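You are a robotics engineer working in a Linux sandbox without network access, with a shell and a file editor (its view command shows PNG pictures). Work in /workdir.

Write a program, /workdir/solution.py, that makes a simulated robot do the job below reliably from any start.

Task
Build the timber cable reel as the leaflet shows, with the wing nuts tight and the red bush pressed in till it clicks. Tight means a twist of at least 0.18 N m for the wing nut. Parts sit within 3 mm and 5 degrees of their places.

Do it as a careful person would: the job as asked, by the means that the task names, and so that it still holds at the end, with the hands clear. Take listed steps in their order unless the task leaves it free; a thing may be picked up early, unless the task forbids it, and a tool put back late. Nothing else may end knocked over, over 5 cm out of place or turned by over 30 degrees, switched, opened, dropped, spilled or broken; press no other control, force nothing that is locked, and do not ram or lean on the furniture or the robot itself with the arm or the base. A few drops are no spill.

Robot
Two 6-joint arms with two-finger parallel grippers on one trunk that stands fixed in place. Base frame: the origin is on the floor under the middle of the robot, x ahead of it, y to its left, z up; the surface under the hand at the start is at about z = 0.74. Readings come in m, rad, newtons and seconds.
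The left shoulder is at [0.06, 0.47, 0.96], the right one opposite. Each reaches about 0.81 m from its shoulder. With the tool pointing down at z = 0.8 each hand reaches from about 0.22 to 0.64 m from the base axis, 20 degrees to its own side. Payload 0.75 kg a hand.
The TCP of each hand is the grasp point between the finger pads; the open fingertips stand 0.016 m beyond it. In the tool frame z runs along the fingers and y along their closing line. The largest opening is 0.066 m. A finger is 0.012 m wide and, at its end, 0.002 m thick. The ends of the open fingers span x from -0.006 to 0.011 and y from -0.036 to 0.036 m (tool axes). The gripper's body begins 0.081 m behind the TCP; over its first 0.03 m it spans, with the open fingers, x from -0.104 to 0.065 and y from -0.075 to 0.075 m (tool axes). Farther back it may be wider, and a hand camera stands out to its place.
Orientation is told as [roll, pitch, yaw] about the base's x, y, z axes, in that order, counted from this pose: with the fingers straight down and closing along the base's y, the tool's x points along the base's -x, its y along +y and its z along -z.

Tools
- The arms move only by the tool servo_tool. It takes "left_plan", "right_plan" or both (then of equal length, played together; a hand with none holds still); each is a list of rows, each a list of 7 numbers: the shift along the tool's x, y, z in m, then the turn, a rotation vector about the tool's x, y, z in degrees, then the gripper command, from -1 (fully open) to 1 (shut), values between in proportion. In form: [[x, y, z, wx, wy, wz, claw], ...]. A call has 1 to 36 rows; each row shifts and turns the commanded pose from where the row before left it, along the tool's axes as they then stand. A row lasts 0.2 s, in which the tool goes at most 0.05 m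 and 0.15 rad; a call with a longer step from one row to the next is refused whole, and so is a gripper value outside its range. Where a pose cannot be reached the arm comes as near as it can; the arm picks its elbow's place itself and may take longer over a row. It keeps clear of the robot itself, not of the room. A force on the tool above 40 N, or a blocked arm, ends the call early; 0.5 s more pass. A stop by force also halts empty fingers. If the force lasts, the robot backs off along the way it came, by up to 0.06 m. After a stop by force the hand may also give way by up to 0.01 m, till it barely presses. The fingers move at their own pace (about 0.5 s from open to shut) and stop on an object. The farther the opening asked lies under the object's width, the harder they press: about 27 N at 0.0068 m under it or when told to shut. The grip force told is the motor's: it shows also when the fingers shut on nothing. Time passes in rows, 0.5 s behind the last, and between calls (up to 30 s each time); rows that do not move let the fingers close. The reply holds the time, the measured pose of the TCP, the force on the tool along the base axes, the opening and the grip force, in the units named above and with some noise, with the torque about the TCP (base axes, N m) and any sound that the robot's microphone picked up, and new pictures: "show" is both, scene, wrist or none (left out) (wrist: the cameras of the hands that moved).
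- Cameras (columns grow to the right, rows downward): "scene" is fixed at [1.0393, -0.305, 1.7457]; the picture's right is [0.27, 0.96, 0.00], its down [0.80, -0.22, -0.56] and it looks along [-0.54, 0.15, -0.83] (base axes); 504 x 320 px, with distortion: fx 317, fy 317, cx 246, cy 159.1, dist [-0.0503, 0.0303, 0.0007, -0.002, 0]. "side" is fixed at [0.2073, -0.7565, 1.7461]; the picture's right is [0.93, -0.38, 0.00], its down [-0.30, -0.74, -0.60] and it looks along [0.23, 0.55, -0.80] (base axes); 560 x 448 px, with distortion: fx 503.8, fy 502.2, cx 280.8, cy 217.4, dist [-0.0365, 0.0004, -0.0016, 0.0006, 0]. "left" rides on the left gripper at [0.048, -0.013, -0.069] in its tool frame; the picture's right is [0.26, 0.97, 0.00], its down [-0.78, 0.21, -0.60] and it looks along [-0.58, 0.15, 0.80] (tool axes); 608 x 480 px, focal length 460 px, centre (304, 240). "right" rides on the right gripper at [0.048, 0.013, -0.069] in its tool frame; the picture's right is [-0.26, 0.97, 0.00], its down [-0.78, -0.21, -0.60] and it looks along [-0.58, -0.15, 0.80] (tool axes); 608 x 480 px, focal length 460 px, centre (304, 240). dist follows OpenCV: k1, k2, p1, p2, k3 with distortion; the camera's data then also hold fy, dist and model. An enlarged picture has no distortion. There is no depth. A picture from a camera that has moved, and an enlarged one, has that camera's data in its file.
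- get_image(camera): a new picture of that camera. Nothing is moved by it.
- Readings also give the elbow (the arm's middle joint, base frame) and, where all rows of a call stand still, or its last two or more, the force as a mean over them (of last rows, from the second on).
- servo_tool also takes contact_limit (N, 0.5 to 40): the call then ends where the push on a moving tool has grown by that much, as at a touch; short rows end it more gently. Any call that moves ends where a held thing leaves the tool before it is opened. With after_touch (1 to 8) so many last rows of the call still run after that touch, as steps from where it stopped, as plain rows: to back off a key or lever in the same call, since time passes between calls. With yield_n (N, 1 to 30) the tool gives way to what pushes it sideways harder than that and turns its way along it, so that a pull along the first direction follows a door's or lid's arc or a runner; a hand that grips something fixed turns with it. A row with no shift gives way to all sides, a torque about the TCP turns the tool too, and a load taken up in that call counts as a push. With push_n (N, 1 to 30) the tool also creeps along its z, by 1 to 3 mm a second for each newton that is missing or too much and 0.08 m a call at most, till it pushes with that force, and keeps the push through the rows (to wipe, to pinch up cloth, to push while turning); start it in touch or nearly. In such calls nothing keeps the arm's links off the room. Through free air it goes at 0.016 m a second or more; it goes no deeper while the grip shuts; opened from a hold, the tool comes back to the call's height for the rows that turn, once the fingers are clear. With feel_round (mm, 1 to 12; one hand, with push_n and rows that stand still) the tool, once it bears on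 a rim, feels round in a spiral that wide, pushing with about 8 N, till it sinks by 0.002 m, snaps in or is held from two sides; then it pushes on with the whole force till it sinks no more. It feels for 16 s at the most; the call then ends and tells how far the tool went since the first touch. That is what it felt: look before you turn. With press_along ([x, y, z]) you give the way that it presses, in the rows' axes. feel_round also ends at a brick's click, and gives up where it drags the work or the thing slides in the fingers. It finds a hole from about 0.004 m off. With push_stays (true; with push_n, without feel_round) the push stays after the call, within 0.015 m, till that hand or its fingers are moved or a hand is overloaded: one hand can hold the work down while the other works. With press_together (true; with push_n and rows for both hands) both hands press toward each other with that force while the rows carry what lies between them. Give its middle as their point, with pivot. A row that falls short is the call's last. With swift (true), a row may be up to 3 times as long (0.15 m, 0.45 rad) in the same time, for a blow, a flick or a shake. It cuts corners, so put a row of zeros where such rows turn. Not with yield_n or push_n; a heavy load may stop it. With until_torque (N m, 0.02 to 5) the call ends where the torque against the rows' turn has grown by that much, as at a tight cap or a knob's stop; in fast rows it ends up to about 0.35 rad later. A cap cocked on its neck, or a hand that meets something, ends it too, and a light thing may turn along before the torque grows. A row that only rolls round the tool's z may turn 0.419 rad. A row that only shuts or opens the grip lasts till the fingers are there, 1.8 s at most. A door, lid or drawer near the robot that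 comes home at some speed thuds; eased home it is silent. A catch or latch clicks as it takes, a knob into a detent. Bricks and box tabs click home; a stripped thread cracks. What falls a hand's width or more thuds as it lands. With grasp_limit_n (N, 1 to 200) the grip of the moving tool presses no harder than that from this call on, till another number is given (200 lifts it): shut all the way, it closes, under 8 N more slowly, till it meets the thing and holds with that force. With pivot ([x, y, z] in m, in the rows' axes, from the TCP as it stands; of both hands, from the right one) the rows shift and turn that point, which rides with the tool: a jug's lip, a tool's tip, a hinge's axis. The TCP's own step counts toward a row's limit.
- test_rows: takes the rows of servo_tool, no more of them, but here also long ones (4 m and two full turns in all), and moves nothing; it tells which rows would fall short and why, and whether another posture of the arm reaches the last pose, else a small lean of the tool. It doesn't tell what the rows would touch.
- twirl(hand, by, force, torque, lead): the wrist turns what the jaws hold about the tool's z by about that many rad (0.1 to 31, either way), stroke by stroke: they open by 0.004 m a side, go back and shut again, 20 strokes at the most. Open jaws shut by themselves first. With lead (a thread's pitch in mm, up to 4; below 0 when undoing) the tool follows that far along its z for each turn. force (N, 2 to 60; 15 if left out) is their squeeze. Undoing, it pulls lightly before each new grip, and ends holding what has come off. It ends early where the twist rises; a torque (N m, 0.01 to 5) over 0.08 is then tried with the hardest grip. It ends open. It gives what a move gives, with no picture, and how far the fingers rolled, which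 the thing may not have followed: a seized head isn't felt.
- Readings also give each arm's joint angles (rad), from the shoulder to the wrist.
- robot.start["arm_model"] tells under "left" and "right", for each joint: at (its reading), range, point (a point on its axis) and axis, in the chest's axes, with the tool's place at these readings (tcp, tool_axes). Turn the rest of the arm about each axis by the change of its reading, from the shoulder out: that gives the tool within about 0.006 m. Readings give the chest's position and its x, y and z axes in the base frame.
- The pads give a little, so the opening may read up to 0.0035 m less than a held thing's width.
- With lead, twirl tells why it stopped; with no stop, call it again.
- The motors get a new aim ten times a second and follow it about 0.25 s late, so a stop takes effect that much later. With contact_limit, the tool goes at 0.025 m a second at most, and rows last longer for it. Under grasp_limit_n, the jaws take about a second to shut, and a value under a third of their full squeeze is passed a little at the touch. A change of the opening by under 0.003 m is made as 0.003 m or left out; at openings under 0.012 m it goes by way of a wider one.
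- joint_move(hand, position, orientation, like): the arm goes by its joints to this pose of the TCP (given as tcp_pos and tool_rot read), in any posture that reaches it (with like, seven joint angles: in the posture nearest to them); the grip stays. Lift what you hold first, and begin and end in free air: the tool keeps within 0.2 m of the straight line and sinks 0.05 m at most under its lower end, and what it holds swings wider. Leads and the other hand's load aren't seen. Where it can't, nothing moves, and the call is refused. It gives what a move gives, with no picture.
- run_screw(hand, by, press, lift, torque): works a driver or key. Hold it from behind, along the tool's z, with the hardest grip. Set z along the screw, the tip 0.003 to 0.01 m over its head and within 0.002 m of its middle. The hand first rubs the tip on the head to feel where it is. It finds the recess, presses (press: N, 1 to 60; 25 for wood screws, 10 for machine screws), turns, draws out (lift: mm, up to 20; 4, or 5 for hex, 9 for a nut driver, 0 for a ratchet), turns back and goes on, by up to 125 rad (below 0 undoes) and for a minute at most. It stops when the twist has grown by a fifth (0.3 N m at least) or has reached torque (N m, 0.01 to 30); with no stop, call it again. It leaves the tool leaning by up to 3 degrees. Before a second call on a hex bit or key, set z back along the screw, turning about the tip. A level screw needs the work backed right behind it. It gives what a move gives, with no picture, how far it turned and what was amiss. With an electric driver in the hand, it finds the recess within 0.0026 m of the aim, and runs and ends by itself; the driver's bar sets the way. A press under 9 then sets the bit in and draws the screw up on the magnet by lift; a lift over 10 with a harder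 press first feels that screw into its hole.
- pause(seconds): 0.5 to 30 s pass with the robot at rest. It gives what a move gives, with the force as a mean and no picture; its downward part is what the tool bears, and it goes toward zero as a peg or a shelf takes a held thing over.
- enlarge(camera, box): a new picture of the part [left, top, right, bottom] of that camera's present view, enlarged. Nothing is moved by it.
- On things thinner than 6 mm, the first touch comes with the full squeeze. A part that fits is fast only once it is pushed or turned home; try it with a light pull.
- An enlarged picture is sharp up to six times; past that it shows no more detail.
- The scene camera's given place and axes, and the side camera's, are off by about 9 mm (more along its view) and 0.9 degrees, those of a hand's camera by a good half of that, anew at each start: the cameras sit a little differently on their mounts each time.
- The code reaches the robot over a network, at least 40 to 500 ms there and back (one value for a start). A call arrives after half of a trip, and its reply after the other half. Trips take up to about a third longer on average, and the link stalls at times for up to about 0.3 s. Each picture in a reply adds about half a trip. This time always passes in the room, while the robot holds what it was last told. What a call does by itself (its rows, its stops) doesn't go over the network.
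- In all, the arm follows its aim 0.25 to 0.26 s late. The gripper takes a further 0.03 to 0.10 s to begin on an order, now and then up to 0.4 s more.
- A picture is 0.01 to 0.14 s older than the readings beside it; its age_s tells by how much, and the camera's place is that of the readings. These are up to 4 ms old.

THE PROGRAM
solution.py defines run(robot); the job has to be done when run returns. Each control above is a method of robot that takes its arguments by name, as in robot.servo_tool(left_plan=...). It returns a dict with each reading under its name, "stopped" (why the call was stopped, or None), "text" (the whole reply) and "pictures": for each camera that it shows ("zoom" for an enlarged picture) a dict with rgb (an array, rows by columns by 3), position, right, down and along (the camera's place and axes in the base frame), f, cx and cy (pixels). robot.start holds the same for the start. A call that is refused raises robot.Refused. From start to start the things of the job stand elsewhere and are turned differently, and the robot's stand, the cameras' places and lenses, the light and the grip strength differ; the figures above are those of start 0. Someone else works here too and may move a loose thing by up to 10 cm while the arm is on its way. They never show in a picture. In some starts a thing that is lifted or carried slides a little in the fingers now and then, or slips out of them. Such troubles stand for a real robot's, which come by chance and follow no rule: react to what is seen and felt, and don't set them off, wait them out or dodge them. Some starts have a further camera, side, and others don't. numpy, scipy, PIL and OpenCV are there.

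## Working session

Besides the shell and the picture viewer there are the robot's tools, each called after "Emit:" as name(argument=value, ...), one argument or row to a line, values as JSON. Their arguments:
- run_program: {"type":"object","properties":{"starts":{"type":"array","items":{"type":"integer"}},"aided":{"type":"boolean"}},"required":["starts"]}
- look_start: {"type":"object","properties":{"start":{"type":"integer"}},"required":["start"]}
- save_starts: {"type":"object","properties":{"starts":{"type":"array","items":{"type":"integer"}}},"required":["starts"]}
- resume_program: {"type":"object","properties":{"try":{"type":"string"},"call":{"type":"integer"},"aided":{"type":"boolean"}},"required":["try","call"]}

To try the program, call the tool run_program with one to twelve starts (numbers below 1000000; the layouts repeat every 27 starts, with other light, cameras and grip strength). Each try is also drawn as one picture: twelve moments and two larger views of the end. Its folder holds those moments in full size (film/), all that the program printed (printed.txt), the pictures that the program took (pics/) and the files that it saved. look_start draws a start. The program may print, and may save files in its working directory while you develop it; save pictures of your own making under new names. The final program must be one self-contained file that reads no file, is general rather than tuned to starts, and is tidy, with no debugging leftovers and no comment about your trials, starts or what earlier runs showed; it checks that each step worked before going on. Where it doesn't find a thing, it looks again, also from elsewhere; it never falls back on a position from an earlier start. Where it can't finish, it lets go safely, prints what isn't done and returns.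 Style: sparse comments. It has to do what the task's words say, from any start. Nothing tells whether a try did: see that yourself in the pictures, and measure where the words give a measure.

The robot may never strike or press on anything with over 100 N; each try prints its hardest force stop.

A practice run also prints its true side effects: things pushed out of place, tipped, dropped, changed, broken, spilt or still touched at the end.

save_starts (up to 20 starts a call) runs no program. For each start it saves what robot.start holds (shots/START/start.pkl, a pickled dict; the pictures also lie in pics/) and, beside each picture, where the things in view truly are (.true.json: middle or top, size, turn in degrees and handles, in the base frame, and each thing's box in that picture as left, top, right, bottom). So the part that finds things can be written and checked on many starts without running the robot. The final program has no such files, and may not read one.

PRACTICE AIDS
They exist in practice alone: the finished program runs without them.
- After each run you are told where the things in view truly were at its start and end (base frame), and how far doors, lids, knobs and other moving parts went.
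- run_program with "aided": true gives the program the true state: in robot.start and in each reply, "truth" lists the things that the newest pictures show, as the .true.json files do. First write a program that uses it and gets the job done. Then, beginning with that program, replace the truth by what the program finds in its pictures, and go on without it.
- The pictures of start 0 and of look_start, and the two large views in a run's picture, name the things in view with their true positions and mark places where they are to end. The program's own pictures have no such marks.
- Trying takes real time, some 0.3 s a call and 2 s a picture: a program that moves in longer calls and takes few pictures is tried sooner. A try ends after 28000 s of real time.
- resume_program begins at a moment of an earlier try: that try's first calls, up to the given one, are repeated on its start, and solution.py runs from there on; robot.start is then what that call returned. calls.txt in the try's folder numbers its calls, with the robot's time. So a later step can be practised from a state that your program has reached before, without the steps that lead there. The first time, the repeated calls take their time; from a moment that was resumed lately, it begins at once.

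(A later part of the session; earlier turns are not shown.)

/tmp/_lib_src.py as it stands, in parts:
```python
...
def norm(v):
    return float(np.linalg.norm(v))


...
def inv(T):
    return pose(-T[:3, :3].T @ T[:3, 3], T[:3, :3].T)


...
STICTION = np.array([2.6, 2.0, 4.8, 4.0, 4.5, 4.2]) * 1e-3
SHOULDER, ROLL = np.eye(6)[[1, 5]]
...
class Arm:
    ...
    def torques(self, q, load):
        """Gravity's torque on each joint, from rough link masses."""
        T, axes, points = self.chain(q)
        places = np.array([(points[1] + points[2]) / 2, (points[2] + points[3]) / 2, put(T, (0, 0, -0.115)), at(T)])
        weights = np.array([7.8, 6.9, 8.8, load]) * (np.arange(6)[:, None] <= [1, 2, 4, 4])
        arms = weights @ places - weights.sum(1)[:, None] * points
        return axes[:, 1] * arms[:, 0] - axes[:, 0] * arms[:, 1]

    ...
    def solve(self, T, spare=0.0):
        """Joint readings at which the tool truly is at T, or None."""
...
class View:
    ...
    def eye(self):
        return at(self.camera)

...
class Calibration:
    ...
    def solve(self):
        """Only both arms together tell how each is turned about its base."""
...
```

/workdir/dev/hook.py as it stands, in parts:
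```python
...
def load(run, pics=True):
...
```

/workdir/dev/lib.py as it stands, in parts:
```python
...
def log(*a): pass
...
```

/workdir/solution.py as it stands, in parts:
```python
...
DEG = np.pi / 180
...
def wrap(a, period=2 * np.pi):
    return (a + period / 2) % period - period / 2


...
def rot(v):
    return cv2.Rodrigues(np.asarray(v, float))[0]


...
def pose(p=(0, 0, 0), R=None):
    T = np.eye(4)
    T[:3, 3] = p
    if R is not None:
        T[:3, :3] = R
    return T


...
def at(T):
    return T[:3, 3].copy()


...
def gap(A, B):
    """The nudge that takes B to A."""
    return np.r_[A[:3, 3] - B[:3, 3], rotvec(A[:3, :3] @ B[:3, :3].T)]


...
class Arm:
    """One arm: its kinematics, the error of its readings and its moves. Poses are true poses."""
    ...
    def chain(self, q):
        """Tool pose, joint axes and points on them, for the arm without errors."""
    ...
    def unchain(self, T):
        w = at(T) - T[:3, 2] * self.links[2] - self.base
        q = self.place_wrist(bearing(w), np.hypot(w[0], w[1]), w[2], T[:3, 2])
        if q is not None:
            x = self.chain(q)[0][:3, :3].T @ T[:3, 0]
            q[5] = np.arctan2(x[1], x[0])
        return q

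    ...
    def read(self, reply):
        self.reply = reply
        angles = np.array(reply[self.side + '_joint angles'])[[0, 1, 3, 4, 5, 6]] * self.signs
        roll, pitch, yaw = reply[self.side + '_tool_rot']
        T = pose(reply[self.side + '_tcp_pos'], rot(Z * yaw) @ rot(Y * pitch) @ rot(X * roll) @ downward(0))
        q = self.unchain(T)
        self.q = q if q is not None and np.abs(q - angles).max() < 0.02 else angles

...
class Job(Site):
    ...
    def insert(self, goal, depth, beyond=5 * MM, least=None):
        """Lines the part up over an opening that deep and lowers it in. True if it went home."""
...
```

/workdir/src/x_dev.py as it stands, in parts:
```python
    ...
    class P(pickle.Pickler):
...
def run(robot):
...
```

```bash
cd /workdir/dev && cat lib.py | head -30; ls; cat > cmd.py <<'E'
import sys,pickle,numpy as np
sys.path.insert(0,'/workdir')
import solution as S
from solution import *
np.set_printoptions(precision=1,suppress=True,linewidth=200)
def loadlog(d):
    L=[]
    with open(d+'/log.pkl','rb') as f:
        while True:
            try: L.append(pickle.load(f))
            except EOFError: break
    return L
class R: pass
def track(d,side):
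    L=loadlog(d); r=R(); r.start=L[0][3]; a=Arm(r,side)
    C=a.chain(a.q)[0]; out=[]
    for n,name,k,rep in L[1:]:
        if side+'_plan' not in k: continue
        q0=a.q; path=[]
        for row in k[side+'_plan']:
            C=C@pose(row[:3],rot(np.array(row[3:6])*DEG)); path.append(C)
        a.read(rep)
        out.append((n,C,a.q,q0,len(path),bool(rep['stopped']) or 'out of reach' in rep['text'],rep,path))
        if out[-1][5]: C=a.chain(a.q)[0]
    return a,out
if __name__=='__main__':
    a,out=track('/workdir/keep/'+sys.argv[1],sys.argv[2])
    for n,C,q,q0,m,st,rep,_ in out:
        if int(sys.argv[3])<=n<=int(sys.argv[4]):
            qc=a.unchain(C); _,ax,pt=a.chain(q); T=a.chain(q)[0]
            J=np.vstack([np.cross(ax,at(T)-pt).T,ax.T]); tau=J.T@np.r_[rep[a.side+'_contact_force'],rep[a.side+'_wrist_torque']]
            print(n,m,'*' if st else ' ','cmd-q',None if qc is None else wrap(qc-q)*1e3,'pos',gap(C,T)[:3]*1e3,'dq',(q-q0)*1e3,'tau',tau.round(2))
E
python3 cmd.py 028_start98 left 0 235
```

```text
import glob
_src=''.join(open(f).read()+'\n' for f in sorted(glob.glob('/workdir/src/[a-w]_*.py')))
open('/tmp/_lib_src.py','w').write(_src)
exec(compile(_src,'/tmp/_lib_src.py','exec'))
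from hook import load,pic
import pickle,sys
np.set_printoptions(precision=2,suppress=True,linewidth=170)
class Fake:
    def __init__(s,start): s.start=start
def log(*a): pass
def snap(*a,**k): pass
__pycache__
base.py
cal2.pkl
cal2.py
cal3.py
cal4.py
cmd1.py
cmd2.py
cmd3.py
cmd4.py
cov.py
cov2.py
dd.py
dry.py
e1.py
e2.py
e3.py
e4.py
e5.py
e6.py
e7.py
e8.py
e9.py
ed.py
ef.py
fg.py
fg2.py
fl1.pkl
fl1.py
fl2.pkl
fl2.py
fl3.py
geo1.py
geo2.py
geo3.py
hev.py
hev2.py
hev3.py
hl.py
hl2.py
hlib.py
hook.py
hset.py
ins.py
kin1.py
kin2.py
kin3.py
lay.py
lib.py
m_bush.py
m_fin.py
m_low.py
m_nut.py
m_rack.py
m_rack2.py
m_stave.py
m_tube.py
m_up.py
maps.py
maps2.py
meas.py
np.py
off.py
poses.pkl
pv.py
q0.py
replay.py
resume.txt
rv.py
show.py
sl.py
sl2.py
sl3.py
sm.py
sn.py
st.py
st2.py
stp.py
t1.py
t2.py
t3.py
t8.py
t_d.py
t_f.py
t_s.py
tab.py
tr.py
tt.py
tt2.py
tube.py
tube2.py
v1.py
v2.py
why.py
2 23   cmd-q [-15.8 -19.8  -4.1  19.3   3.7 -13.8] pos [-1.3 -0.4  5.2] dq [1895.9 -790.2 1037.   -20.2 -238.  1891.3] tau [-0.1 -0.1 -2.1 -0.2 -1.5 -0. ]
23 27   cmd-q [  0.8   9.  -11.6   1.8  -0.8  -1. ] pos [ 2.5 -1.3 -0.7] dq [-1564.4  1004.2  -950.7  -286.4  -754.9  1647.6] tau [-0.6 -0.   1.8  0.1  1.4  0.1]
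24 7   cmd-q [ -0.6 -27.1   7.5   0.9   2.2   3.4] pos [-1.4  2.8 13. ] dq [ -396.2   -60.8   126.7   991.    -10.2 -1022.4] tau [-1.5  1.3 -2.2  0.  -2.2 -0.1]
25 9   cmd-q [-1.3  3.8 -4.   1.2  1.1 -6.2] pos [-0.5 -0.6 -0.8] dq [-225.5  447.2 -731.1  118.   678.3 -553.6] tau [3.3 0.3 2.4 0.1 3.3 0. ]
26 3   cmd-q [ 0.6  1.2  1.5 -2.9 -0.6 -6.1] pos [-0.   0.1 -1.6] dq [  13.8   40.7  -53.9  -33.3    8.2 -130.4] tau [ 2.1  1.2  2.7 -0.1  3.2  0. ]
27 16   cmd-q [ -0.6 -35.   19.2  -0.4 -13.1  -0.1] pos [-0.7  0.2 15.9] dq [  587.1   -15.    -79.2 -1229.5    33.1  -617. ] tau [ 0.7  1.9  0.2  0.5 -1.2  0. ]
28 8   cmd-q [ -5.  -26.3   8.2   1.5  -9.2  -3.4] pos [-2.6 -0.5 12.9] dq [ -79.7 -401.3  729.6  -83.6 -510.1 -518.1] tau [ 1.5  0.3 -3.1 -0.1 -2.5  0.1]
29 13   cmd-q [ 3.1  4.1 -4.1 -1.4 -3.1  2.6] pos [ 2.6  0.3 -0.5] dq [   42.9   117.9  -201.9  -133.2   -79.2 -1227.1] tau [-0.7 -0.9  1.2  0.2  1.6  0.1]
30 7   cmd-q [-4.3 -1.8  7.3  9.2 -7.2 -6.2] pos [-1.4 -0.8 -0.9] dq [-298.5  100.5 -212.1  752.9   -0.3 -727.6] tau [ 0.7  1.2  3.3  0.   2.5 -0. ]
31 17   cmd-q [ -2.2 -25.4   7.3   7.    2.5   3. ] pos [-3.3  2.3  9.9] dq [ 532.6 -161.8  -51.2 -113.  1166.8 2214.7] tau [-0.2 -0.  -2.2 -0.  -2.6 -0. ]
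32 5   cmd-q [ -2.5 -20.6  12.5   6.7  -6.8  -2.1] pos [-1.8  2.   5.3] dq [-198.6 -170.5  272.3   15.2 -104.6   -8.5] tau [ 0.3 -0.5 -3.2  0.  -2.4  0. ]
33 7   cmd-q [  1.6 -11.6   6.   -2.9   0.    5.7] pos [-1.1  2.1  1.9] dq [-397.2 -476.7  651.9   -2.  -180.4  -39.1] tau [ 0.1  0.2 -2.3 -0.  -1.4  0. ]
34 7   cmd-q [-1.   6.3  1.  -3.   3.7 -6.9] pos [-0.7 -0.2 -0.9] dq [ 217.7 -565.   473.7  -23.9   87.1  -73.4] tau [ 0.   0.  -1.5  0.  -0.9 -0. ]
35 8   cmd-q [ -4.1  10.5 -11.8   9.    0.8  -9.6] pos [ 3.3 -0.4  1.2] dq [477.  149.4 -83.3   6.  -53.6  40.4] tau [-0.1 -0.1  1.3 -0.2  1.1 -0. ]
36 6   cmd-q [ -2.8   8.6 -14.7  12.6   8.5  -2.9] pos [2.4 0.9 1.3] dq [ 191.1  519.9 -500.3   12.   -12.5   61.8] tau [-0.2  0.3  1.9 -0.   0.9 -0. ]
37 7   cmd-q [-3.1 -2.9 -8.2 17.3  1.  -3.7] pos [0.6 2.3 3.2] dq [ 448.4  175.2 -224.2   -0.8   59.    10.4] tau [0.2 0.3 0.8 0.  0.5 0. ]
38 5   cmd-q [ -3.8 -18.6  -1.9  14.9   3.5 -14.4] pos [-2.6  1.3  5.5] dq [  62.7 -388.2  464.9    1.7  -89.7  -30.9] tau [-0.   0.1 -2.2 -0.1 -1.1 -0. ]
39 8   cmd-q [ -5.2 -21.3  -2.4  17.9  -2.8  -1.2] pos [-2.2  1.3  5.1] dq [ 588.4 -322.6  358.8   11.3 -237.1  932.5] tau [-0.1 -0.1 -2.1 -0.2 -0.9 -0. ]
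103 28   cmd-q [-1.3  5.1 -5.9  8.4  1.7  3. ] pos [ 1.2 -0.8 -0.3] dq [-1785.1  1172.1  -832.4   559.2  -556.7  1095.2] tau [ 0.8  0.1  2.4 -0.4  1.9 -0.1]
104 3   cmd-q [  0.4   2.1   5.5  11.4 -12.8  -7.5] pos [ 1.2 -0.1 -1.8] dq [ 30.4  77.9 -65.2  -9.4 -45.   20. ] tau [ 0.7  0.6  2.8 -0.2  2.   0. ]
105 1   cmd-q [  0.5 -29.8  14.5   6.4  -9.4  -8.8] pos [ 1.  -0.5 13.2] dq [-0.3  1.  -1.6 -3.5 -3.8 -1.3] tau [-0.7  1.6 -0.3 -0.1 -0.9  0. ]
106 1   cmd-q [  0.5 -31.   16.   12.1  -8.3 -11. ] pos [ 1.4  0.5 13.7] dq [ -0.1 -18.5  10.1  -5.8  -1.1  -1. ] tau [-0.3  1.1 -2.5  0.3 -2.1 -0. ]
107 2   cmd-q [ 3.1  1.3  3.6 11.7 -5.3 -8. ] pos [ 2.3  1.9 -0.9] dq [  5.3  22.4  -6.9  17.9 -21.4 -10.9] tau [ 0.6  0.1  2.5 -0.4  2.  -0.1]
108 1   cmd-q [  1.7  -0.5   5.4  14.7   0.1 -10.6] pos [ 1.6  2.8 -0.5] dq [ 1.4  1.7 -1.8  3.2  1.2 -3.4] tau [ 0.5  0.1  2.3 -0.3  1.6 -0. ]
109 2   cmd-q [ 1.  -2.3  7.5  4.3 -1.8  1.3] pos [-0.1  1.9 -0.8] dq [  0.7   1.9  -2.1  10.4   1.9 -11.9] tau [ 1.1 -0.1  2.3 -0.3  1.7 -0.1]
110 4   cmd-q [  2.2 -34.    9.    3.3  -7.5  -2.4] pos [ 2.  -0.5 17.3] dq [ -1.8 -41.8 -30.3 -25.6  66.6  46.2] tau [ 0.   3.3  0.8 -0.1 -0.8  0.1]
111 11   cmd-q [ -3.1 -12.6  38.7   5.1 -26.2 -11. ] pos [-2.6  0.6 -4. ] dq [-241.5  303.8 -554.1  -73.1  215.1  162.6] tau [ 0.7 -0.8  0.4  0.1  1.1 -0. ]
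112 3   cmd-q [  1.7 -40.4  35.5   2.6 -20.4  -8.6] pos [ 0.7 -0.  14.5] dq [  3.5  -1.   83.5   0.2 -95.2 -39.2] tau [-1.9  0.6 -2.6 -0.1 -3.1  0. ]
113 2   cmd-q [  0.7  -5.9  35.6   5.7 -22.5 -15.4] pos [-1.1  3.3 -7.4] dq [ 0.8  4.6  5.8 -2.8 -7.3  1.4] tau [ 0.9 -0.8  2.   0.   2.5 -0. ]
114 1   cmd-q [  1.5   3.7  29.3  -3.1 -10.9 -11.4] pos [ -2.4   5.1 -12.5] dq [ -0.7  -1.    6.    8.7 -11.5  -4. ] tau [ 0.4 -1.7  0.8  0.3  1.5  0.1]
115 1   cmd-q [ 3.1  7.3 22.  -6.5 -4.6 -1.2] pos [ -1.7   5.6 -12.8] dq [-0.2  0.9 -1.8  0.4  1.8 -1.8] tau [-0.1 -4.7 -3.6  0.8 -1.3  0. ]
116 3   cmd-q [ -0.6 -22.6  16.2   2.7 -12.8  -4.8] pos [ 0.1 -1.7  9.6] dq [ 0.2  1.4 15.2  4.3 -5.9 -6.8] tau [-0.2  0.8 -0.6 -0.1 -1.  -0.1]
117 4   cmd-q [ -3.2 -39.6  27.7   3.4 -15.3 -10. ] pos [-1.9 -1.  15.9] dq [ -31.4 -124.2  102.6    8.8   34.1  -22.8] tau [-1.6  0.1 -3.3  0.  -3.3  0. ]
118 30   cmd-q [ -7.3 -14.2  -5.1  15.3   5.4 -15.5] pos [-1.6  0.4  4.4] dq [ 2018.3 -1370.1  1285.3  -509.3   400.8 -1167.2] tau [ 0.  -0.4 -2.3  0.1 -1.4  0. ]
119 1   cmd-q [-18.3 -15.9 -17.1  20.3   6.1 -16.5] pos [0.8 1.3 8.3] dq [ -0.9 -31.6  -0.5  21.5  27.2 -56.9] tau [ 0.1  0.8  1.   0.  -0.4 -0. ]
179 28   cmd-q [  2.3   3.5   7.9  13.9 -13.2  -5.1] pos [ 1.5  1.3 -3. ] dq [-1722.5  1041.3  -624.3   577.3  -671.4  1109.2] tau [ 0.8  0.6  2.8 -0.4  1.6 -0.1]
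180 3   cmd-q [  2.7   4.8   2.2  11.2 -11.1  -5.1] pos [ 2.   0.5 -2.2] dq [ 34.9  84.8 -37.4  12.9 -56.3 -19.7] tau [ 0.5 -0.2  2.2 -0.3  1.7 -0.1]
181 1   cmd-q [  2.5 -27.    8.3  13.  -13.1  -5.9] pos [ 3.4 -1.1 13.2] dq [ -0.1  -0.1  -5.6 -11.3  -2.8   6.8] tau [-0.5  2.1  0.9 -0.2 -0.1  0. ]
182 1   cmd-q [  1.6 -24.8   8.6   5.3   1.7  -4.2] pos [ 0.9  1.4 11. ] dq [  0.9 -21.3   0.    2.8   0.9   2.5] tau [-0.3  1.  -2.4  0.2 -1.9 -0.1]
183 1   cmd-q [  1.2 -21.9   3.6  -2.    7.3   2.7] pos [ 0.5  0.9 10.3] dq [ 0.4 -2.9  5.  -2.3  0.4 -1.5] tau [-0.6  0.5 -2.7  0.4 -2.1  0.1]
184 2   cmd-q [ 2.3  9.2 -7.3  5.4  1.6  1.4] pos [ 2.2  0.6 -2.4] dq [  6.8  22.6  -3.9   4.8 -14.8  -8. ] tau [ 0.6 -0.1  2.2 -0.3  1.4 -0.1]
185 1   cmd-q [ 0.5  8.6 -2.  15.5 -4.6 -9. ] pos [ 1.9  0.4 -2.9] dq [ 1.9  0.6 -5.3 -3.6 -6.7 13.9] tau [ 0.3 -0.8  0.7 -0.   0.9 -0. ]
186 2   cmd-q [ 0.3  7.4  0.1 13.8 -3.7 -6.6] pos [ 1.2  0.8 -3.1] dq [ 0.2  1.1 -2.1  1.7 -0.9 -2.4] tau [ 0.4  0.2  2.2 -0.3  1.2 -0. ]
187 4   cmd-q [  0.2 -22.2  -8.3   6.1   5.5   0.1] pos [ 3.3 -1.8 15.2] dq [ -0.7 -48.9 -22.8 -38.4  60.5  54.8] tau [-0.   3.2  1.3 -0.3 -0.3  0. ]
188 30   cmd-q [-5.  -3.7  9.4 -2.  -9.7  0.3] pos [-2.7 -1.9 -0.4] dq [  -34.9   271.3  -590.8  -788.9   296.5 -2973.7] tau [-0.2  0.9  2.3  0.2  1.9  0.1]
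189 13   cmd-q [-4.6 -0.8 14.1 -2.1 -7.5  0.2] pos [-3.5 -0.5 -4. ] dq [  -13.8   176.   -207.8  -208.6    62.9 -1086.2] tau [ 0.1 -1.2 -0.3  0.   0.4  0. ]
190 2   cmd-q [  0.6  -7.6  24.7  -4.2 -20.7   6.5] pos [ 0.1  0.6 -2.6] dq [  1.7  51.9 -24.2 -11.6  -5.6   9.7] tau [-0.4 -0.2  1.7  0.2  2.3  0. ]
191 1   cmd-q [  0.9 -36.1  28.2  -5.6 -17.4   8.5] pos [ 1.3 -1.1 14.5] dq [-0.3  0.4 -2.3  1.4  7.9 -1.9] tau [-0.1  2.1  1.4  0.2  0.4 -0. ]
192 1   cmd-q [  1.  -40.1  22.   -7.2 -11.8   9.9] pos [ 1.4 -1.9 19.2] dq [ -0.2  -6.2   6.6   1.6 -12.9  -1.2] tau [ 1.   1.6 -0.7  0.4 -1.9  0. ]
193 1   cmd-q [  1.3 -42.2  27.1  -3.8 -15.8   8.3] pos [ 2.1 -1.2 18.7] dq [  0.3  -6.3  21.8 -10.4 -20.3  12.3] tau [ 2.  -0.4 -3.5  0.1 -4.   0. ]
194 1   cmd-q [  1.   -3.5  34.9  -3.3 -21.3  10.1] pos [-1.3  3.  -8.8] dq [ 0.3  5.2 -9.5 -0.6  6.1 -2.2] tau [-0.3 -2.8 -1.2 -0.3  0.4 -0. ]
195 1   cmd-q [ -0.    5.8  35.4   5.4 -20.5  10.1] pos [ -1.8   4.9 -15.7] dq [ 0.7  2.  -0.9 -4.1 -4.9  1.3] tau [-0.8 -4.2 -0.2 -0.6  2.2 -0.1]
196 3   cmd-q [ -1.4 -27.6  20.6  -8.7 -16.4   3.9] pos [ 0.  -2.6 12. ] dq [0.1 4.1 1.6 5.4 0.8 1.6] tau [-0.5  1.8  1.2  0.2  0.4  0. ]
197 4   cmd-q [  3.4 -38.5  29.3  -8.8 -11.5  10. ] pos [ 0.5  1.2 15.2] dq [  30.9 -127.7  102.6   -9.2   27.8   22.4] tau [ 1.4  0.1 -3.1  0.  -3.7  0. ]
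198 27   cmd-q [-13.1 -16.2  -7.3  21.2   5.9 -13.1] pos [-1.6  0.6  5.3] dq [ 1731.  -1439.5  1410.3   454.8   326.2  2908.6] tau [-0.  -0.1 -2.1 -0.1 -1.5 -0. ]
219 28   cmd-q [-0.1  4.6 -4.9  7.5 -0.7  3.5] pos [ 1.4  0.1 -0.6] dq [-1687.9  1416.1 -1321.    466.8  -422.5  1317. ] tau [ 0.9  1.   3.1 -0.3  2.5 -0.1]
220 3   cmd-q [-0.3 -0.3  7.1  7.9 -8.6 -6.4] pos [ 0.7  0.4 -1.3] dq [  30.2  109.  -141.1  -22.1   14.8   41.5] tau [ 0.8  1.3  3.4 -0.2  3.   0.1]
221 1   cmd-q [  0.2 -35.   16.8   7.9  -8.5  -5.4] pos [ 2.2 -0.6 17.6] dq [-0.8  4.6 -9.  -4.4 11.9 -6.7] tau [-1.9  0.1 -3.2 -0.2 -3.7 -0. ]
222 1   cmd-q [ -0.2 -38.2  15.    7.7 -11.4  -4.4] pos [ 2.7 -1.7 20.5] dq [  0.2 -11.4   1.7   0.1   2.9  -0.9] tau [-1.   2.1 -0.7 -0.3 -1.9  0. ]
223 1   cmd-q [ -0.4 -36.7  24.3   9.1 -19.1  -7.2] pos [ 2.  -1.2 16.8] dq [  0.1  -1.7 -23.8  -1.4   7.5  11.4] tau [-0.6  1.2 -0.1 -0.1 -0.7  0. ]
224 3   cmd-q [  2.2  -3.7  26.6  14.4 -17.7 -10.3] pos [ 0.6  3.7 -5.2] dq [  4.2  22.7   7.7   5.  -32.8  -4.8] tau [-0.4 -2.1 -1.1  0.  -0.  -0.1]
225 1   cmd-q [  0.1  -3.6   9.9  16.7  -4.8 -10.8] pos [1.3 2.3 0.2] dq [ 2.1 -0.2 16.7  2.6  0.8 -6. ] tau [ 0.7  1.1  2.4 -0.2  2.  -0.1]
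226 1   cmd-q [  0.4  -4.9  10.5   8.7 -10.8  -6.9] pos [1.2 0.7 0.6] dq [ -0.4   1.  -17.5  -5.2   9.7   8.7] tau [0.  0.  0.8 0.  0.9 0.1]
227 2   cmd-q [  0.1  -7.   14.7  11.7 -13.   -9.2] pos [1.2 1.  0.8] dq [ 0.3  2.1 -4.2 -3.   2.1  2.4] tau [-0.8 -0.7 -0.6  0.  -0.3  0.1]
228 3   cmd-q [ -1.2 -16.1  12.2  11.  -10.   -5.4] pos [ 1.4 -0.5  7.3] dq [ 0.7 -3.2  3.4  1.7  0.2 -1.1] tau [ 0.6  2.1  2.5 -0.3  1.6 -0. ]
229 4   cmd-q [ -3.5 -28.3   4.1  11.    5.1  -3.5] pos [ 0.3 -0.7 16.9] dq [ -28.4 -136.3  132.6   12.6   11.6  -31.1] tau [-0.9  0.2 -3.2  0.  -3.6 -0. ]
230 6   cmd-q [ -0.1 -17.5   2.8   9.6   1.9  -6.6] pos [1.1 0.5 8.3] dq [   2.6 -512.   913.   171.4 -379.4 -264.2] tau [-0.9  0.7 -2.4  0.1 -1.6 -0.1]
231 3   cmd-q [ 3.9  9.6 -3.9 11.3 -7.1 -7.9] pos [ 3.   0.6 -2.8] dq [ 25.3  87.3 -35.   27.2 -51.2 -15.4] tau [ 0.7  0.1  2.1 -0.2  1.4 -0. ]
232 1   cmd-q [ 3.2  9.6 -3.1 15.1 -3.4 -8.8] pos [ 2.6  1.3 -3. ] dq [  0.8  12.4  -1.    9.9 -13.2 -12.9] tau [ 0.5 -0.2  1.5 -0.2  1.1 -0. ]
233 2   cmd-q [ 2.7  9.2 -5.6  8.2 -3.6 -0.3] pos [ 2.4  0.2 -2.4] dq [ 11.5  27.3 -12.9  -6.1 -13.8   8.7] tau [ 1.  -0.4  1.9 -0.   1.5  0. ]
234 2   cmd-q [ 2.8  8.7 -5.9  4.9 -1.5  2.7] pos [ 2.1  0.4 -2.3] dq [-0.1  0.5  0.3  3.3 -2.2 -3. ] tau [ 0.1  0.   1.9 -0.3  1.1 -0. ]
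235 4   cmd-q [  3.5 -25.5   0.9  10.   -6.3  -2.6] pos [ 3.9 -0.5 13.8] dq [ -1.4 -48.8 -28.4 -57.8  71.7  73.3] tau [-0.7  2.4  1.  -0.3 -0.4  0. ]
```

```bash
cd /workdir/dev && cat > cmdset.py <<'E'
from cmd import *
E
mv cmd.py ctrack.py; cat > cmdset.py <<'E'
from ctrack import *
import glob,re
out={}
for d in sorted(glob.glob('/workdir/keep/02[78]_start*')):
    txt=open(d+'/dbg.txt').read().split('\n')
    # what is held, by call number
    for side in('right','left'):
        a,o=track(d,side); rows=[]; seg=0; prev=None
        for n,C,q,q0,m,st,rep,path in o[:900]:
            qs=[a.unchain(P) for P in ([prev] if prev is not None else [])+path]
            prev=C if not st else a.chain(q)[0]
            if any(x is None for x in qs) or st:
                seg+=st; continue
            qs=np.array(qs); dd=wrap(np.diff(qs,axis=0)); sg=np.zeros(6); run=np.zeros(6)
            for j in range(6):
                for v in dd[::-1,j]:
                    if abs(v)<3e-4: continue
                    if sg[j]==0: sg[j]=np.sign(v)
                    if np.sign(v)!=sg[j]: break
                    run[j]+=abs(v)
            w=rep[side+'_width']; f=rep[side+'_grasp_force']
            load=0 if f<10 or w<.002 else 3.5 if .0375<w<.0405 and 0 else -w
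            _,ax,pt=a.chain(q)
            rows.append(dict(n=n,seg=seg,q=q,dq=q-q0,e=wrap(qs[-1]-q),sg=sg,run=run,m=m,w=w*(f>10),J=np.vstack([np.cross(ax,np.array([.4,0,.9])-pt).T,ax.T]),tau=a.torques(q,0),tl=a.torques(q,1)-a.torques(q,0),F=np.array(rep[side+'_contact_force']),z=a.chain(q)[0][2,3],mirror=a.mirror))
        out[d[-11:],side]=rows; print(d[-11:],side,len(rows),seg)
pickle.dump(out,open('/tmp/cmdset.pkl','wb'))
E
time python3 cmdset.py | tail -8
cat > cmdfit.py <<'E'
import pickle,numpy as np
np.set_printoptions(precision=1,suppress=True,linewidth=200)
S=pickle.load(open('/tmp/cmdset.pkl','rb'))
allr=[[] for _ in range(6)]
for key,rows in S.items():
    rows=[r for r in rows if r['seg']==0 and not .036<r['w']<.041]
    A=[];b=[];js=[];info=[]
    for r in rows:
        Ji=np.linalg.inv(r['J'])
        for j in range(6):
            if r['sg'][j]*r['dq'][j]>.015 and r['run'][j]>.02 and r['m']>1:
                x=np.zeros(6+6+6+2); x[:6]=Ji[j]; x[6+j]=r['sg'][j]; x[12+j]=r['tau'][j]
                if j in(1,2): x[17+j]=r['sg'][j]*(abs(r['tau'][j])-(6 if j==1 else 3.5))
                A.append(x); b.append(r['e'][j]*1e3); js.append(j); info.append(r)
    A=np.array(A);b=np.array(b);js=np.array(js); w=np.ones(len(b))
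    if len(b)<100: continue
    for _ in range(8):
        p=np.linalg.solve((A.T*w)@A+1e-2*np.eye(20),(A.T*w)@b); res=b-A@p; w=1/(1+(res/5)**2)
    print(key[0][-9:],key[1][0],len(b),'band',p[6:12],'slope',p[18:20].round(2),'sag',p[13:17],'res',np.array([np.percentile(abs(res[js==j]),68) for j in range(6)]),'95',np.array([np.percentile(abs(res[js==j]),95) for j in range(6)]))
E
python3 cmdfit.py
```

```text
028_start91 right 778 5
028_start91 left 237 0
028_start93 right 499 0
028_start93 left 272 2
028_start95 right 729 4
028_start95 left 421 4
028_start98 right 900 0
028_start98 left 753 0
7_start57 r 696 band [ 1.4 13.4  8.1  2.8  2.9  3.1] slope [1.4 0.6] sag [ -2.9  -1.9 -10.2  -7. ] res [3.5 3.7 6.1 2.8 4.1 5.2] 95 [10.7 10.7 17.1  5.4  9.8 14.1]
7_start57 l 548 band [ 1.2 12.3  8.1  2.8  3.4  4.7] slope [1.5 5.8] sag [ -2.4  -2.7 -14.8  10.3] res [3.7 6.5 9.8 3.1 5.6 6.6] 95 [ 8.2 15.4 21.3 12.2 11.5 16. ]
7_start58 r 666 band [ 1.  13.3  7.4  2.2  3.2  3. ] slope [1.3 3.8] sag [-2.6 -2.4 -8.2  4.4] res [2.6 3.4 4.5 2.8 4.6 4. ] 95 [ 4.8  7.5 16.6  7.  10.9  7.8]
7_start58 l 525 band [ 2.  12.7  6.9  2.1  4.2  3.4] slope [ 1.4 14.3] sag [ -2.5  -1.9 -15.1  -6.3] res [3.6 8.  8.3 3.  7.3 5.8] 95 [ 9.1 24.4 34.4  9.6 14.  16.3]
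7_start60 r 108 band [ 2.4 12.8 10.5  1.8  3.   1.5] slope [1.6 5.9] sag [ -2.5  -4.1 -17.5 -22.7] res [2.  5.  4.1 2.1 3.3 4.3] 95 [ 8.2  9.4 19.   2.8  6.6  9.5]
7_start60 l 454 band [ 1.9 12.8  8.2  2.2  2.7  4.3] slope [1.1 4.6] sag [-3.1 -2.  -9.3 -3.8] res [2.5 4.2 7.4 2.1 6.2 3.6] 95 [ 7.7 10.4 19.7  5.8 13.3  8.2]
7_start61 r 260 band [ 1.3 12.   9.   2.3  4.4  2.9] slope [1.7 4.2] sag [-2.3 -2.2 -7.3 -1.4] res [2.7 3.1 4.  1.5 4.9 4.4] 95 [5.1 5.9 9.8 5.7 8.6 8.7]
7_start61 l 354 band [ 1.5 11.3  4.8  3.3  4.9  2.6] slope [1.4 6.4] sag [-2.6 -1.9 -2.3 -3.4] res [ 5.8  6.7 11.3  2.1  7.   4.5] 95 [13.1 15.6 31.   6.5 14.  13.1]
7_start65 r 589 band [ 1.3 14.   6.2  0.8  2.3  2. ] slope [ 1.1 -0.2] sag [ -2.8  -2.1 -16.8  -7.2] res [2.5 4.2 6.6 4.  4.5 5.8] 95 [ 4.2  9.9 22.3 15.1 12.8 19. ]
7_start65 l 513 band [ 2.  11.9  4.8  2.   4.4  3.8] slope [1.6 3.2] sag [-2.6 -1.8 -9.2  2.2] res [3.5 4.8 9.  3.7 7.2 6.5] 95 [ 8.9 11.8 20.1 24.8 14.9 23.4]
7_start67 r 414 band [ 1.2 11.9  6.3  2.8  1.7  2.8] slope [ 1.2 -0.6] sag [ -2.4  -2.1  -4.4 -10.8] res [3.3 4.8 7.1 2.1 5.2 4.4] 95 [ 6.6 12.6 19.1  6.  12.   9.6]
7_start67 l 598 band [ 2.2 12.1  6.2  1.4  3.1  3.8] slope [ 1.4 -0.6] sag [ -2.9  -2.4 -13.7   3.4] res [ 5.4  6.2 12.3  3.3  7.1  4.8] 95 [11.  13.7 25.   8.1 13.2 12.4]
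7_start69 r 395 band [ 1.7 13.6  6.2  2.3  3.7  3.5] slope [1.2 3.8] sag [ -2.7  -1.4 -13.4  -1.2] res [4.3 4.7 4.8 2.3 4.6 3.8] 95 [ 9.6  9.8 12.8  4.6  9.5 11.7]
7_start69 l 427 band [ 1.9 12.8  6.   1.6  4.2  4. ] slope [1.2 4.2] sag [ -2.8  -2.3 -18.  -13.3] res [3.4 7.8 7.3 3.2 5.8 5.6] 95 [ 7.4 11.8 15.2  4.9 10.2  9.2]
7_start70 r 683 band [ 1.7 12.2  7.7  1.6  4.1  1.4] slope [1.7 1.6] sag [ -2.5  -2.3 -11.3  -2.2] res [2.5 3.8 5.4 2.8 4.7 5.4] 95 [ 6.9  9.3 13.6  9.2 10.  13.5]
7_start70 l 412 band [ 2.2 13.   7.   2.2  3.4  2.5] slope [1.2 1. ] sag [ -2.7  -2.3 -12.2   1.1] res [2.4 3.7 6.8 3.3 4.8 4.2] 95 [ 7.6  8.2 14.2  9.3  8.6 10.9]
7_start72 r 486 band [ 1.6 13.2  8.9  2.3  3.   3.2] slope [1.4 2.4] sag [-2.6 -2.6 -6.5 -6. ] res [2.4 3.5 5.1 3.1 3.9 5.2] 95 [5.4 7.  9.7 7.5 7.1 9.1]
7_start72 l 383 band [ 1.9 13.   7.7  3.4  4.2  2.9] slope [ 1.2 -0.9] sag [ -2.6  -2.1 -16.2  -0.9] res [3.1 4.6 5.6 3.7 5.  6. ] 95 [ 7.1  9.6 14.7  8.4 10.9 10.9]
7_start74 r 771 band [ 1.5 12.1  6.7  2.3  3.7  2.2] slope [1.3 2.3] sag [-2.7 -2.3 -7.1 -0.2] res [2.5 3.8 4.7 2.7 4.  4.7] 95 [ 7.  10.4 14.   6.8  9.5 11.7]
7_start74 l 776 band [ 2.4 13.2  7.3  2.8  3.3  3.9] slope [1.6 0.2] sag [-2.4 -2.1 -9.6 -2.3] res [2.6 4.1 5.8 1.8 5.2 4.1] 95 [ 5.8  8.4 14.5  6.8 10.5  9.7]
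8_start81 r 3589 band [ 2.3 12.7  8.   2.1  3.4  2.8] slope [1.4 2.1] sag [ -2.6  -2.2 -12.3  -0.1] res [3.7 3.7 5.4 2.5 4.3 4.7] 95 [ 8.   8.1 12.6  4.9  9.1 10.4]
8_start81 l 3471 band [ 1.4 13.3  7.8  2.2  2.9  1.7] slope [1.4 5.1] sag [-2.7 -2.3 -8.8 -9.4] res [3.5 4.6 6.1 2.6 5.5 4.8] 95 [ 7.8 10.7 18.1  5.3 13.2 10.7]
8_start82 r 164 band [ 2.2 12.5  8.4  2.6  2.8  2.4] slope [1.1 8.7] sag [ -2.6  -2.3  -8.4 -10.5] res [2.4 2.9 4.5 2.7 3.6 5.3] 95 [5.4 5.5 9.8 5.4 7.4 7.5]
8_start82 l 428 band [ 1.3 12.7  8.4  1.5  3.6  1.7] slope [1.3 2. ] sag [ -2.4  -2.5 -14.5   9.4] res [4.2 3.9 7.6 2.2 5.7 4.9] 95 [12.6  9.2 17.   7.9 13.6 12.2]
8_start83 r 627 band [ 3.4 12.3  8.1  2.7  3.6  2.9] slope [1.5 0.7] sag [-2.5 -2.3 -8.4 -3.2] res [2.3 3.  4.1 2.2 3.8 4.6] 95 [5.2 5.3 8.  4.2 8.  8.8]
8_start83 l 405 band [ 1.3 11.7  7.6  1.8  3.3  3.2] slope [ 1.5 -0.1] sag [ -2.7  -2.  -10.9  -1. ] res [3.6 4.3 5.3 2.8 5.  3.3] 95 [ 7.2  6.4 11.5  9.1 10.5  8.4]
8_start86 r 662 band [ 1.1 13.5  7.2  2.6  3.8  4.2] slope [1.6 0.3] sag [ -2.9  -2.2 -13.7   3.7] res [3.8 4.6 6.9 3.5 5.7 6.2] 95 [11.1 12.5 18.9  6.2 10.6 11.5]
8_start86 l 557 band [ 1.5 12.3  8.1  1.7  2.9  3.2] slope [ 1.9 -2.6] sag [-2.9 -2.  -9.7 -9.4] res [3.8 5.4 9.3 4.  6.3 4.8] 95 [ 7.9 11.6 18.4  9.9 12.5 10.8]
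8_start89 r 894 band [ 1.9 12.7  8.   1.6  3.2  2.5] slope [ 1.9 -0.3] sag [ -2.6  -2.5 -11.3  -5.2] res [2.6 4.4 5.3 2.8 5.3 4.4] 95 [ 5.4  9.5 14.5  6.7 10.6 10.8]
8_start89 l 748 band [ 2.9 13.1  8.   1.4  3.1  2.9] slope [1.6 0. ] sag [ -2.7  -2.1 -13.4  -4.7] res [4.4 5.2 7.  3.2 4.5 5.4] 95 [ 9.3 10.7 18.5  7.2 10.6 11.4]
8_start90 r 740 band [ 2.3 12.5  5.9  2.1  2.2  3.9] slope [ 1.3 -0.8] sag [ -3.   -1.9 -10.8 -16.3] res [2.8 3.7 5.4 3.3 4.5 4. ] 95 [ 6.9  7.5 13.9  7.2  9.5  9.4]
8_start90 l 2341 band [ 2.7 12.6  7.5  2.6  2.6  2.9] slope [ 1.3 -0.8] sag [-2.4 -2.5 -4.3 -8. ] res [5.1 7.1 6.9 3.7 6.1 6.3] 95 [16.3 19.4 22.5  8.7 13.  14.3]
8_start91 r 694 band [ 1.2 12.6  7.4  3.   3.6  2.7] slope [ 1.4 -1.4] sag [-3.  -2.  -7.  -4.3] res [2.6 3.3 5.6 2.7 4.6 4.3] 95 [ 5.8  7.2 10.   6.5  8.7 11.2]
8_start91 l 454 band [ 1.7 11.5  8.2  3.   4.9  2.6] slope [1.7 1.6] sag [-2.4 -3.2 -4.9 -5. ] res [2.7 4.5 8.3 2.1 7.2 4.2] 95 [ 5.9  9.4 20.2  5.4 12.6  9. ]
8_start93 r 1065 band [ 1.7 12.7  5.6  2.2  3.   1.6] slope [ 1.2 -1.7] sag [ -2.9  -1.9 -14.1  -5.9] res [3.7 4.5 8.8 2.6 5.4 6. ] 95 [ 7.3 10.7 25.8  5.5 13.9 11.3]
8_start93 l 107 band [ 1.9 12.9  9.9  1.3  4.3  2.3] slope [ 0.7 -8.1] sag [ -2.5  -2.2 -12.5  -4.7] res [2.4 2.4 4.1 1.7 2.3 3.9] 95 [ 6.1  6.  11.2  4.7  8.7  5.3]
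8_start95 r 614 band [ 1.3 11.9  8.6  1.5  4.1  3.3] slope [1.6 0.5] sag [ -2.8  -2.2 -14.2  -7.9] res [2.2 3.4 5.  2.3 5.  4.3] 95 [ 6.3  7.6 10.8  4.9  9.3  9. ]
8_start95 l 373 band [ 2.1 11.7  6.6  2.1  3.   3.8] slope [ 1.8 -0.3] sag [ -2.6  -2.4 -13.2  -5.4] res [2.2 2.8 4.  2.1 4.5 4.6] 95 [ 6.9  6.5 12.2  3.9 10.7  9.5]
8_start98 r 3838 band [ 2.6 12.2  8.3  2.7  2.9  2.7] slope [1.2 1.5] sag [-2.5 -1.8 -6.3  1.3] res [ 4.6  6.5 10.   3.2  6.4  5.8] 95 [12.2 14.8 26.1  5.8 14.4 13.7]
8_start98 l 3316 band [ 2.5 12.8  6.3  2.4  3.3  2.5] slope [1.6 1.5] sag [ -2.8  -1.8 -11.    2.2] res [3.6 3.8 5.3 2.1 4.5 4.4] 95 [ 8.5  7.9 13.8  4.2 10.5  8.7]
real	0m35.949s
user	0m35.814s
sys	0m0.230s
```

```bash
cd /workdir/dev && cat > cmdset2.py <<'E'
from ctrack import *
import glob,re
# per call: start q, end q, rows; plus load and contact flags from the debug log
out=[]
W={'tube':1.0,'stave':.4,'upper':3.5,'washer':.1,'wing':.1,'bush':.1}
for d in sorted(glob.glob('/workdir/keep/02[789]_start*')):
    lines=[l.split() for l in open(d+'/dbg.txt') if l[:1].isdigit()]
    touch=set(); picks=[]
    last=0
    for l in lines:
        n=int(l[0]); tag=l[2]
        if tag in('dip','touch','insert','press','pulled','started','turned','tighten','TROUBLE','drag','on'): touch|=set(range(last+1,n+1))
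        if tag=='drag': touch|={n+1,n+2}
        if tag=='pick': picks.append((n,l[3],l[4]))
        last=n
    L=loadlog(d)
    for side in('right','left'):
        r=R(); r.start=L[0][3]; a=Arm(r,side); calls=[]; load=0
        for n,name,k,rep in L[1:1100]:
            if side+'_plan' not in k: continue
            q0=a.q; a.read(rep)
            held=rep[side+'_grasp_force']>10 and rep[side+'_width']>.003
            kind=[p[2] for p in picks if p[0]<n and p[1]==side]
            rows=np.array(k[side+'_plan'])
            load=W[kind[-1]] if held and kind and (load or np.abs(rows[:,:3]).sum()>.01) else 0
            calls.append(dict(n=n,q0=q0,q=a.q,rows=rows,load=load,touch=n in touch,stop=bool(rep['stopped']) or 'out of reach' in rep['text']))
        out.append((d[-11:],side,{k:v for k,v in L[0][3].items() if k!='pictures'},L[0][3]['pictures'],calls))
pickle.dump(out,open('/tmp/cmdset2.pkl','wb'))
E
python3 cmdset2.py; cat > cmdev.py <<'E'
from ctrack import *
DATA=pickle.load(open('/tmp/cmdset2.pkl','rb'))
def mk(start,pics,side):
    r=R(); r.start=dict(start,pictures=pics); return Arm(r,side)
def old(a,q,load):
    t=a.torques(q,load); return 0*t, STICTION+SHOULDER*.0017*abs(t[1])
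def model(P):
    def f(a,q,load):
        t=a.torques(q,0); l=a.torques(q,1)-t
        return -(P['sag']*t+P['soft']*l*load)*1e-3,(P['band']+P['slope']*abs(t+l*load))*1e-3
    return f
P0=dict(sag=np.array([0,2.6,2.2,10,4,0]),soft=np.array([0,6,8,30,30,0]),band=np.array([2.,4.2,5,2.3,3.4,3]),slope=np.array([0,1.4,.8,0,0,0]))
def evaluate(f,mode,sets,gain=1.0,thr=2e-3,detail=None):
    errs=[]
    for name,side,start,pics,calls in sets:
        a=mk(start,pics,side); slack=f(a,a.q,0)[0]
        for c in calls:
            q=c['q0'].copy(); C=a.chain(q+slack)[0]; ok=True; sg=np.zeros(6); N=len(c['rows'])
            for i,row in enumerate(c['rows']):
                C=C@pose(row[:3],rot(row[3:6]*DEG))
                if i<N-7: continue
                qc=a.unchain(C)
                if qc is None: ok=False; break
                qc=c['q']+wrap(qc-c['q'])
                sag,band=f(a,qc,c['load'])
                new=np.clip(q,qc-sag-band,qc-sag+band); sg=np.where(abs(new-q)>3e-4,np.sign(new-q),sg); q=new
            sag,band=f(a,c['q'],c['load'])
            if c['stop'] or not ok: slack=sag*(mode!='old'); continue
            if not c['touch'] and np.abs(c['rows'][:,:6]).sum()>0 and c['q'][4]>.3:
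                d=gap(a.chain(c['q'])[0],a.chain(q)[0]); dist=norm(at(a.chain(c['q'])[0])-at(a.chain(c['q0'])[0]))
                errs.append(np.r_[dist,d*1e3,c['load'],c['q'][2]])
                if detail is not None: detail.append((name,side,c['n'],errs[-1],(c['q']-q)*1e3,sg))
            slack=qc-c['q']
            if not c['touch']:
                slack=np.clip(slack,sag-band,sag+band)
                if mode=='dir':
                    dq=c['q']-c['q0']; s=np.where((N>3)&(sg!=0),sg,np.sign(dq)*(abs(dq)>thr))
                    slack=np.where(s!=0,slack+gain*(sag+s*band-slack),slack)
    return np.array(errs)
def report(tag,E):
    s=tag
    for lo,hi in((0,.012),(.012,.08),(.08,.3),(.3,2)):
        e=E[(E[:,0]>=lo)&(E[:,0]<hi)]; h=np.hypot(e[:,1],e[:,2]); z=abs(e[:,3])
        s+=' | n%d xy %.1f %.1f z %.1f %.1f (%.1f)'%(len(e),*np.percentile(h,(68,95)),*np.percentile(z,(68,95)),e[:,3].mean())
    print(s,flush=True)
if __name__=='__main__':
    sets=DATA[::3]
    report('old     ',evaluate(old,'old',sets))
    report('old+dir ',evaluate(old,'dir',sets))
    report('sag     ',evaluate(model(P0),'clip',sets))
    report('sag+dir ',evaluate(model(P0),'dir',sets))
    report('sag+dir.5',evaluate(model(P0),'dir',sets,.5))
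E
time python3 cmdev.py
```

```text
old      | n2387 xy 1.3 2.8 z 1.5 6.5 (-1.0) | n1194 xy 2.3 4.1 z 3.6 9.7 (-2.5) | n875 xy 2.6 4.0 z 2.8 7.2 (-1.3) | n594 xy 3.8 6.6 z 9.7 15.5 (-7.0)
old+dir  | n2387 xy 1.3 2.7 z 1.2 4.1 (-0.4) | n1194 xy 2.3 4.2 z 2.7 10.5 (0.6) | n875 xy 2.3 3.8 z 2.2 4.9 (-0.4) | n594 xy 4.0 6.8 z 10.2 17.3 (-7.9)
sag      | n2387 xy 1.2 2.5 z 1.2 4.0 (-0.5) | n1194 xy 1.7 3.0 z 1.7 4.9 (-0.8) | n875 xy 1.8 3.2 z 1.2 2.9 (-0.0) | n594 xy 2.4 4.2 z 1.5 3.2 (0.0)
sag+dir  | n2387 xy 1.3 2.7 z 1.2 4.3 (-0.4) | n1194 xy 1.9 4.2 z 2.0 11.0 (0.8) | n875 xy 1.8 3.1 z 1.3 3.0 (-0.3) | n594 xy 2.3 4.2 z 1.7 3.4 (-0.3)
sag+dir.5 | n2387 xy 1.2 2.4 z 1.1 3.9 (-0.3) | n1194 xy 1.6 3.2 z 1.8 6.6 (0.1) | n875 xy 1.7 2.9 z 1.2 2.7 (-0.1) | n594 xy 2.2 3.8 z 1.5 2.9 (-0.1)
real	0m42.784s
user	0m42.860s
sys	0m0.088s
```

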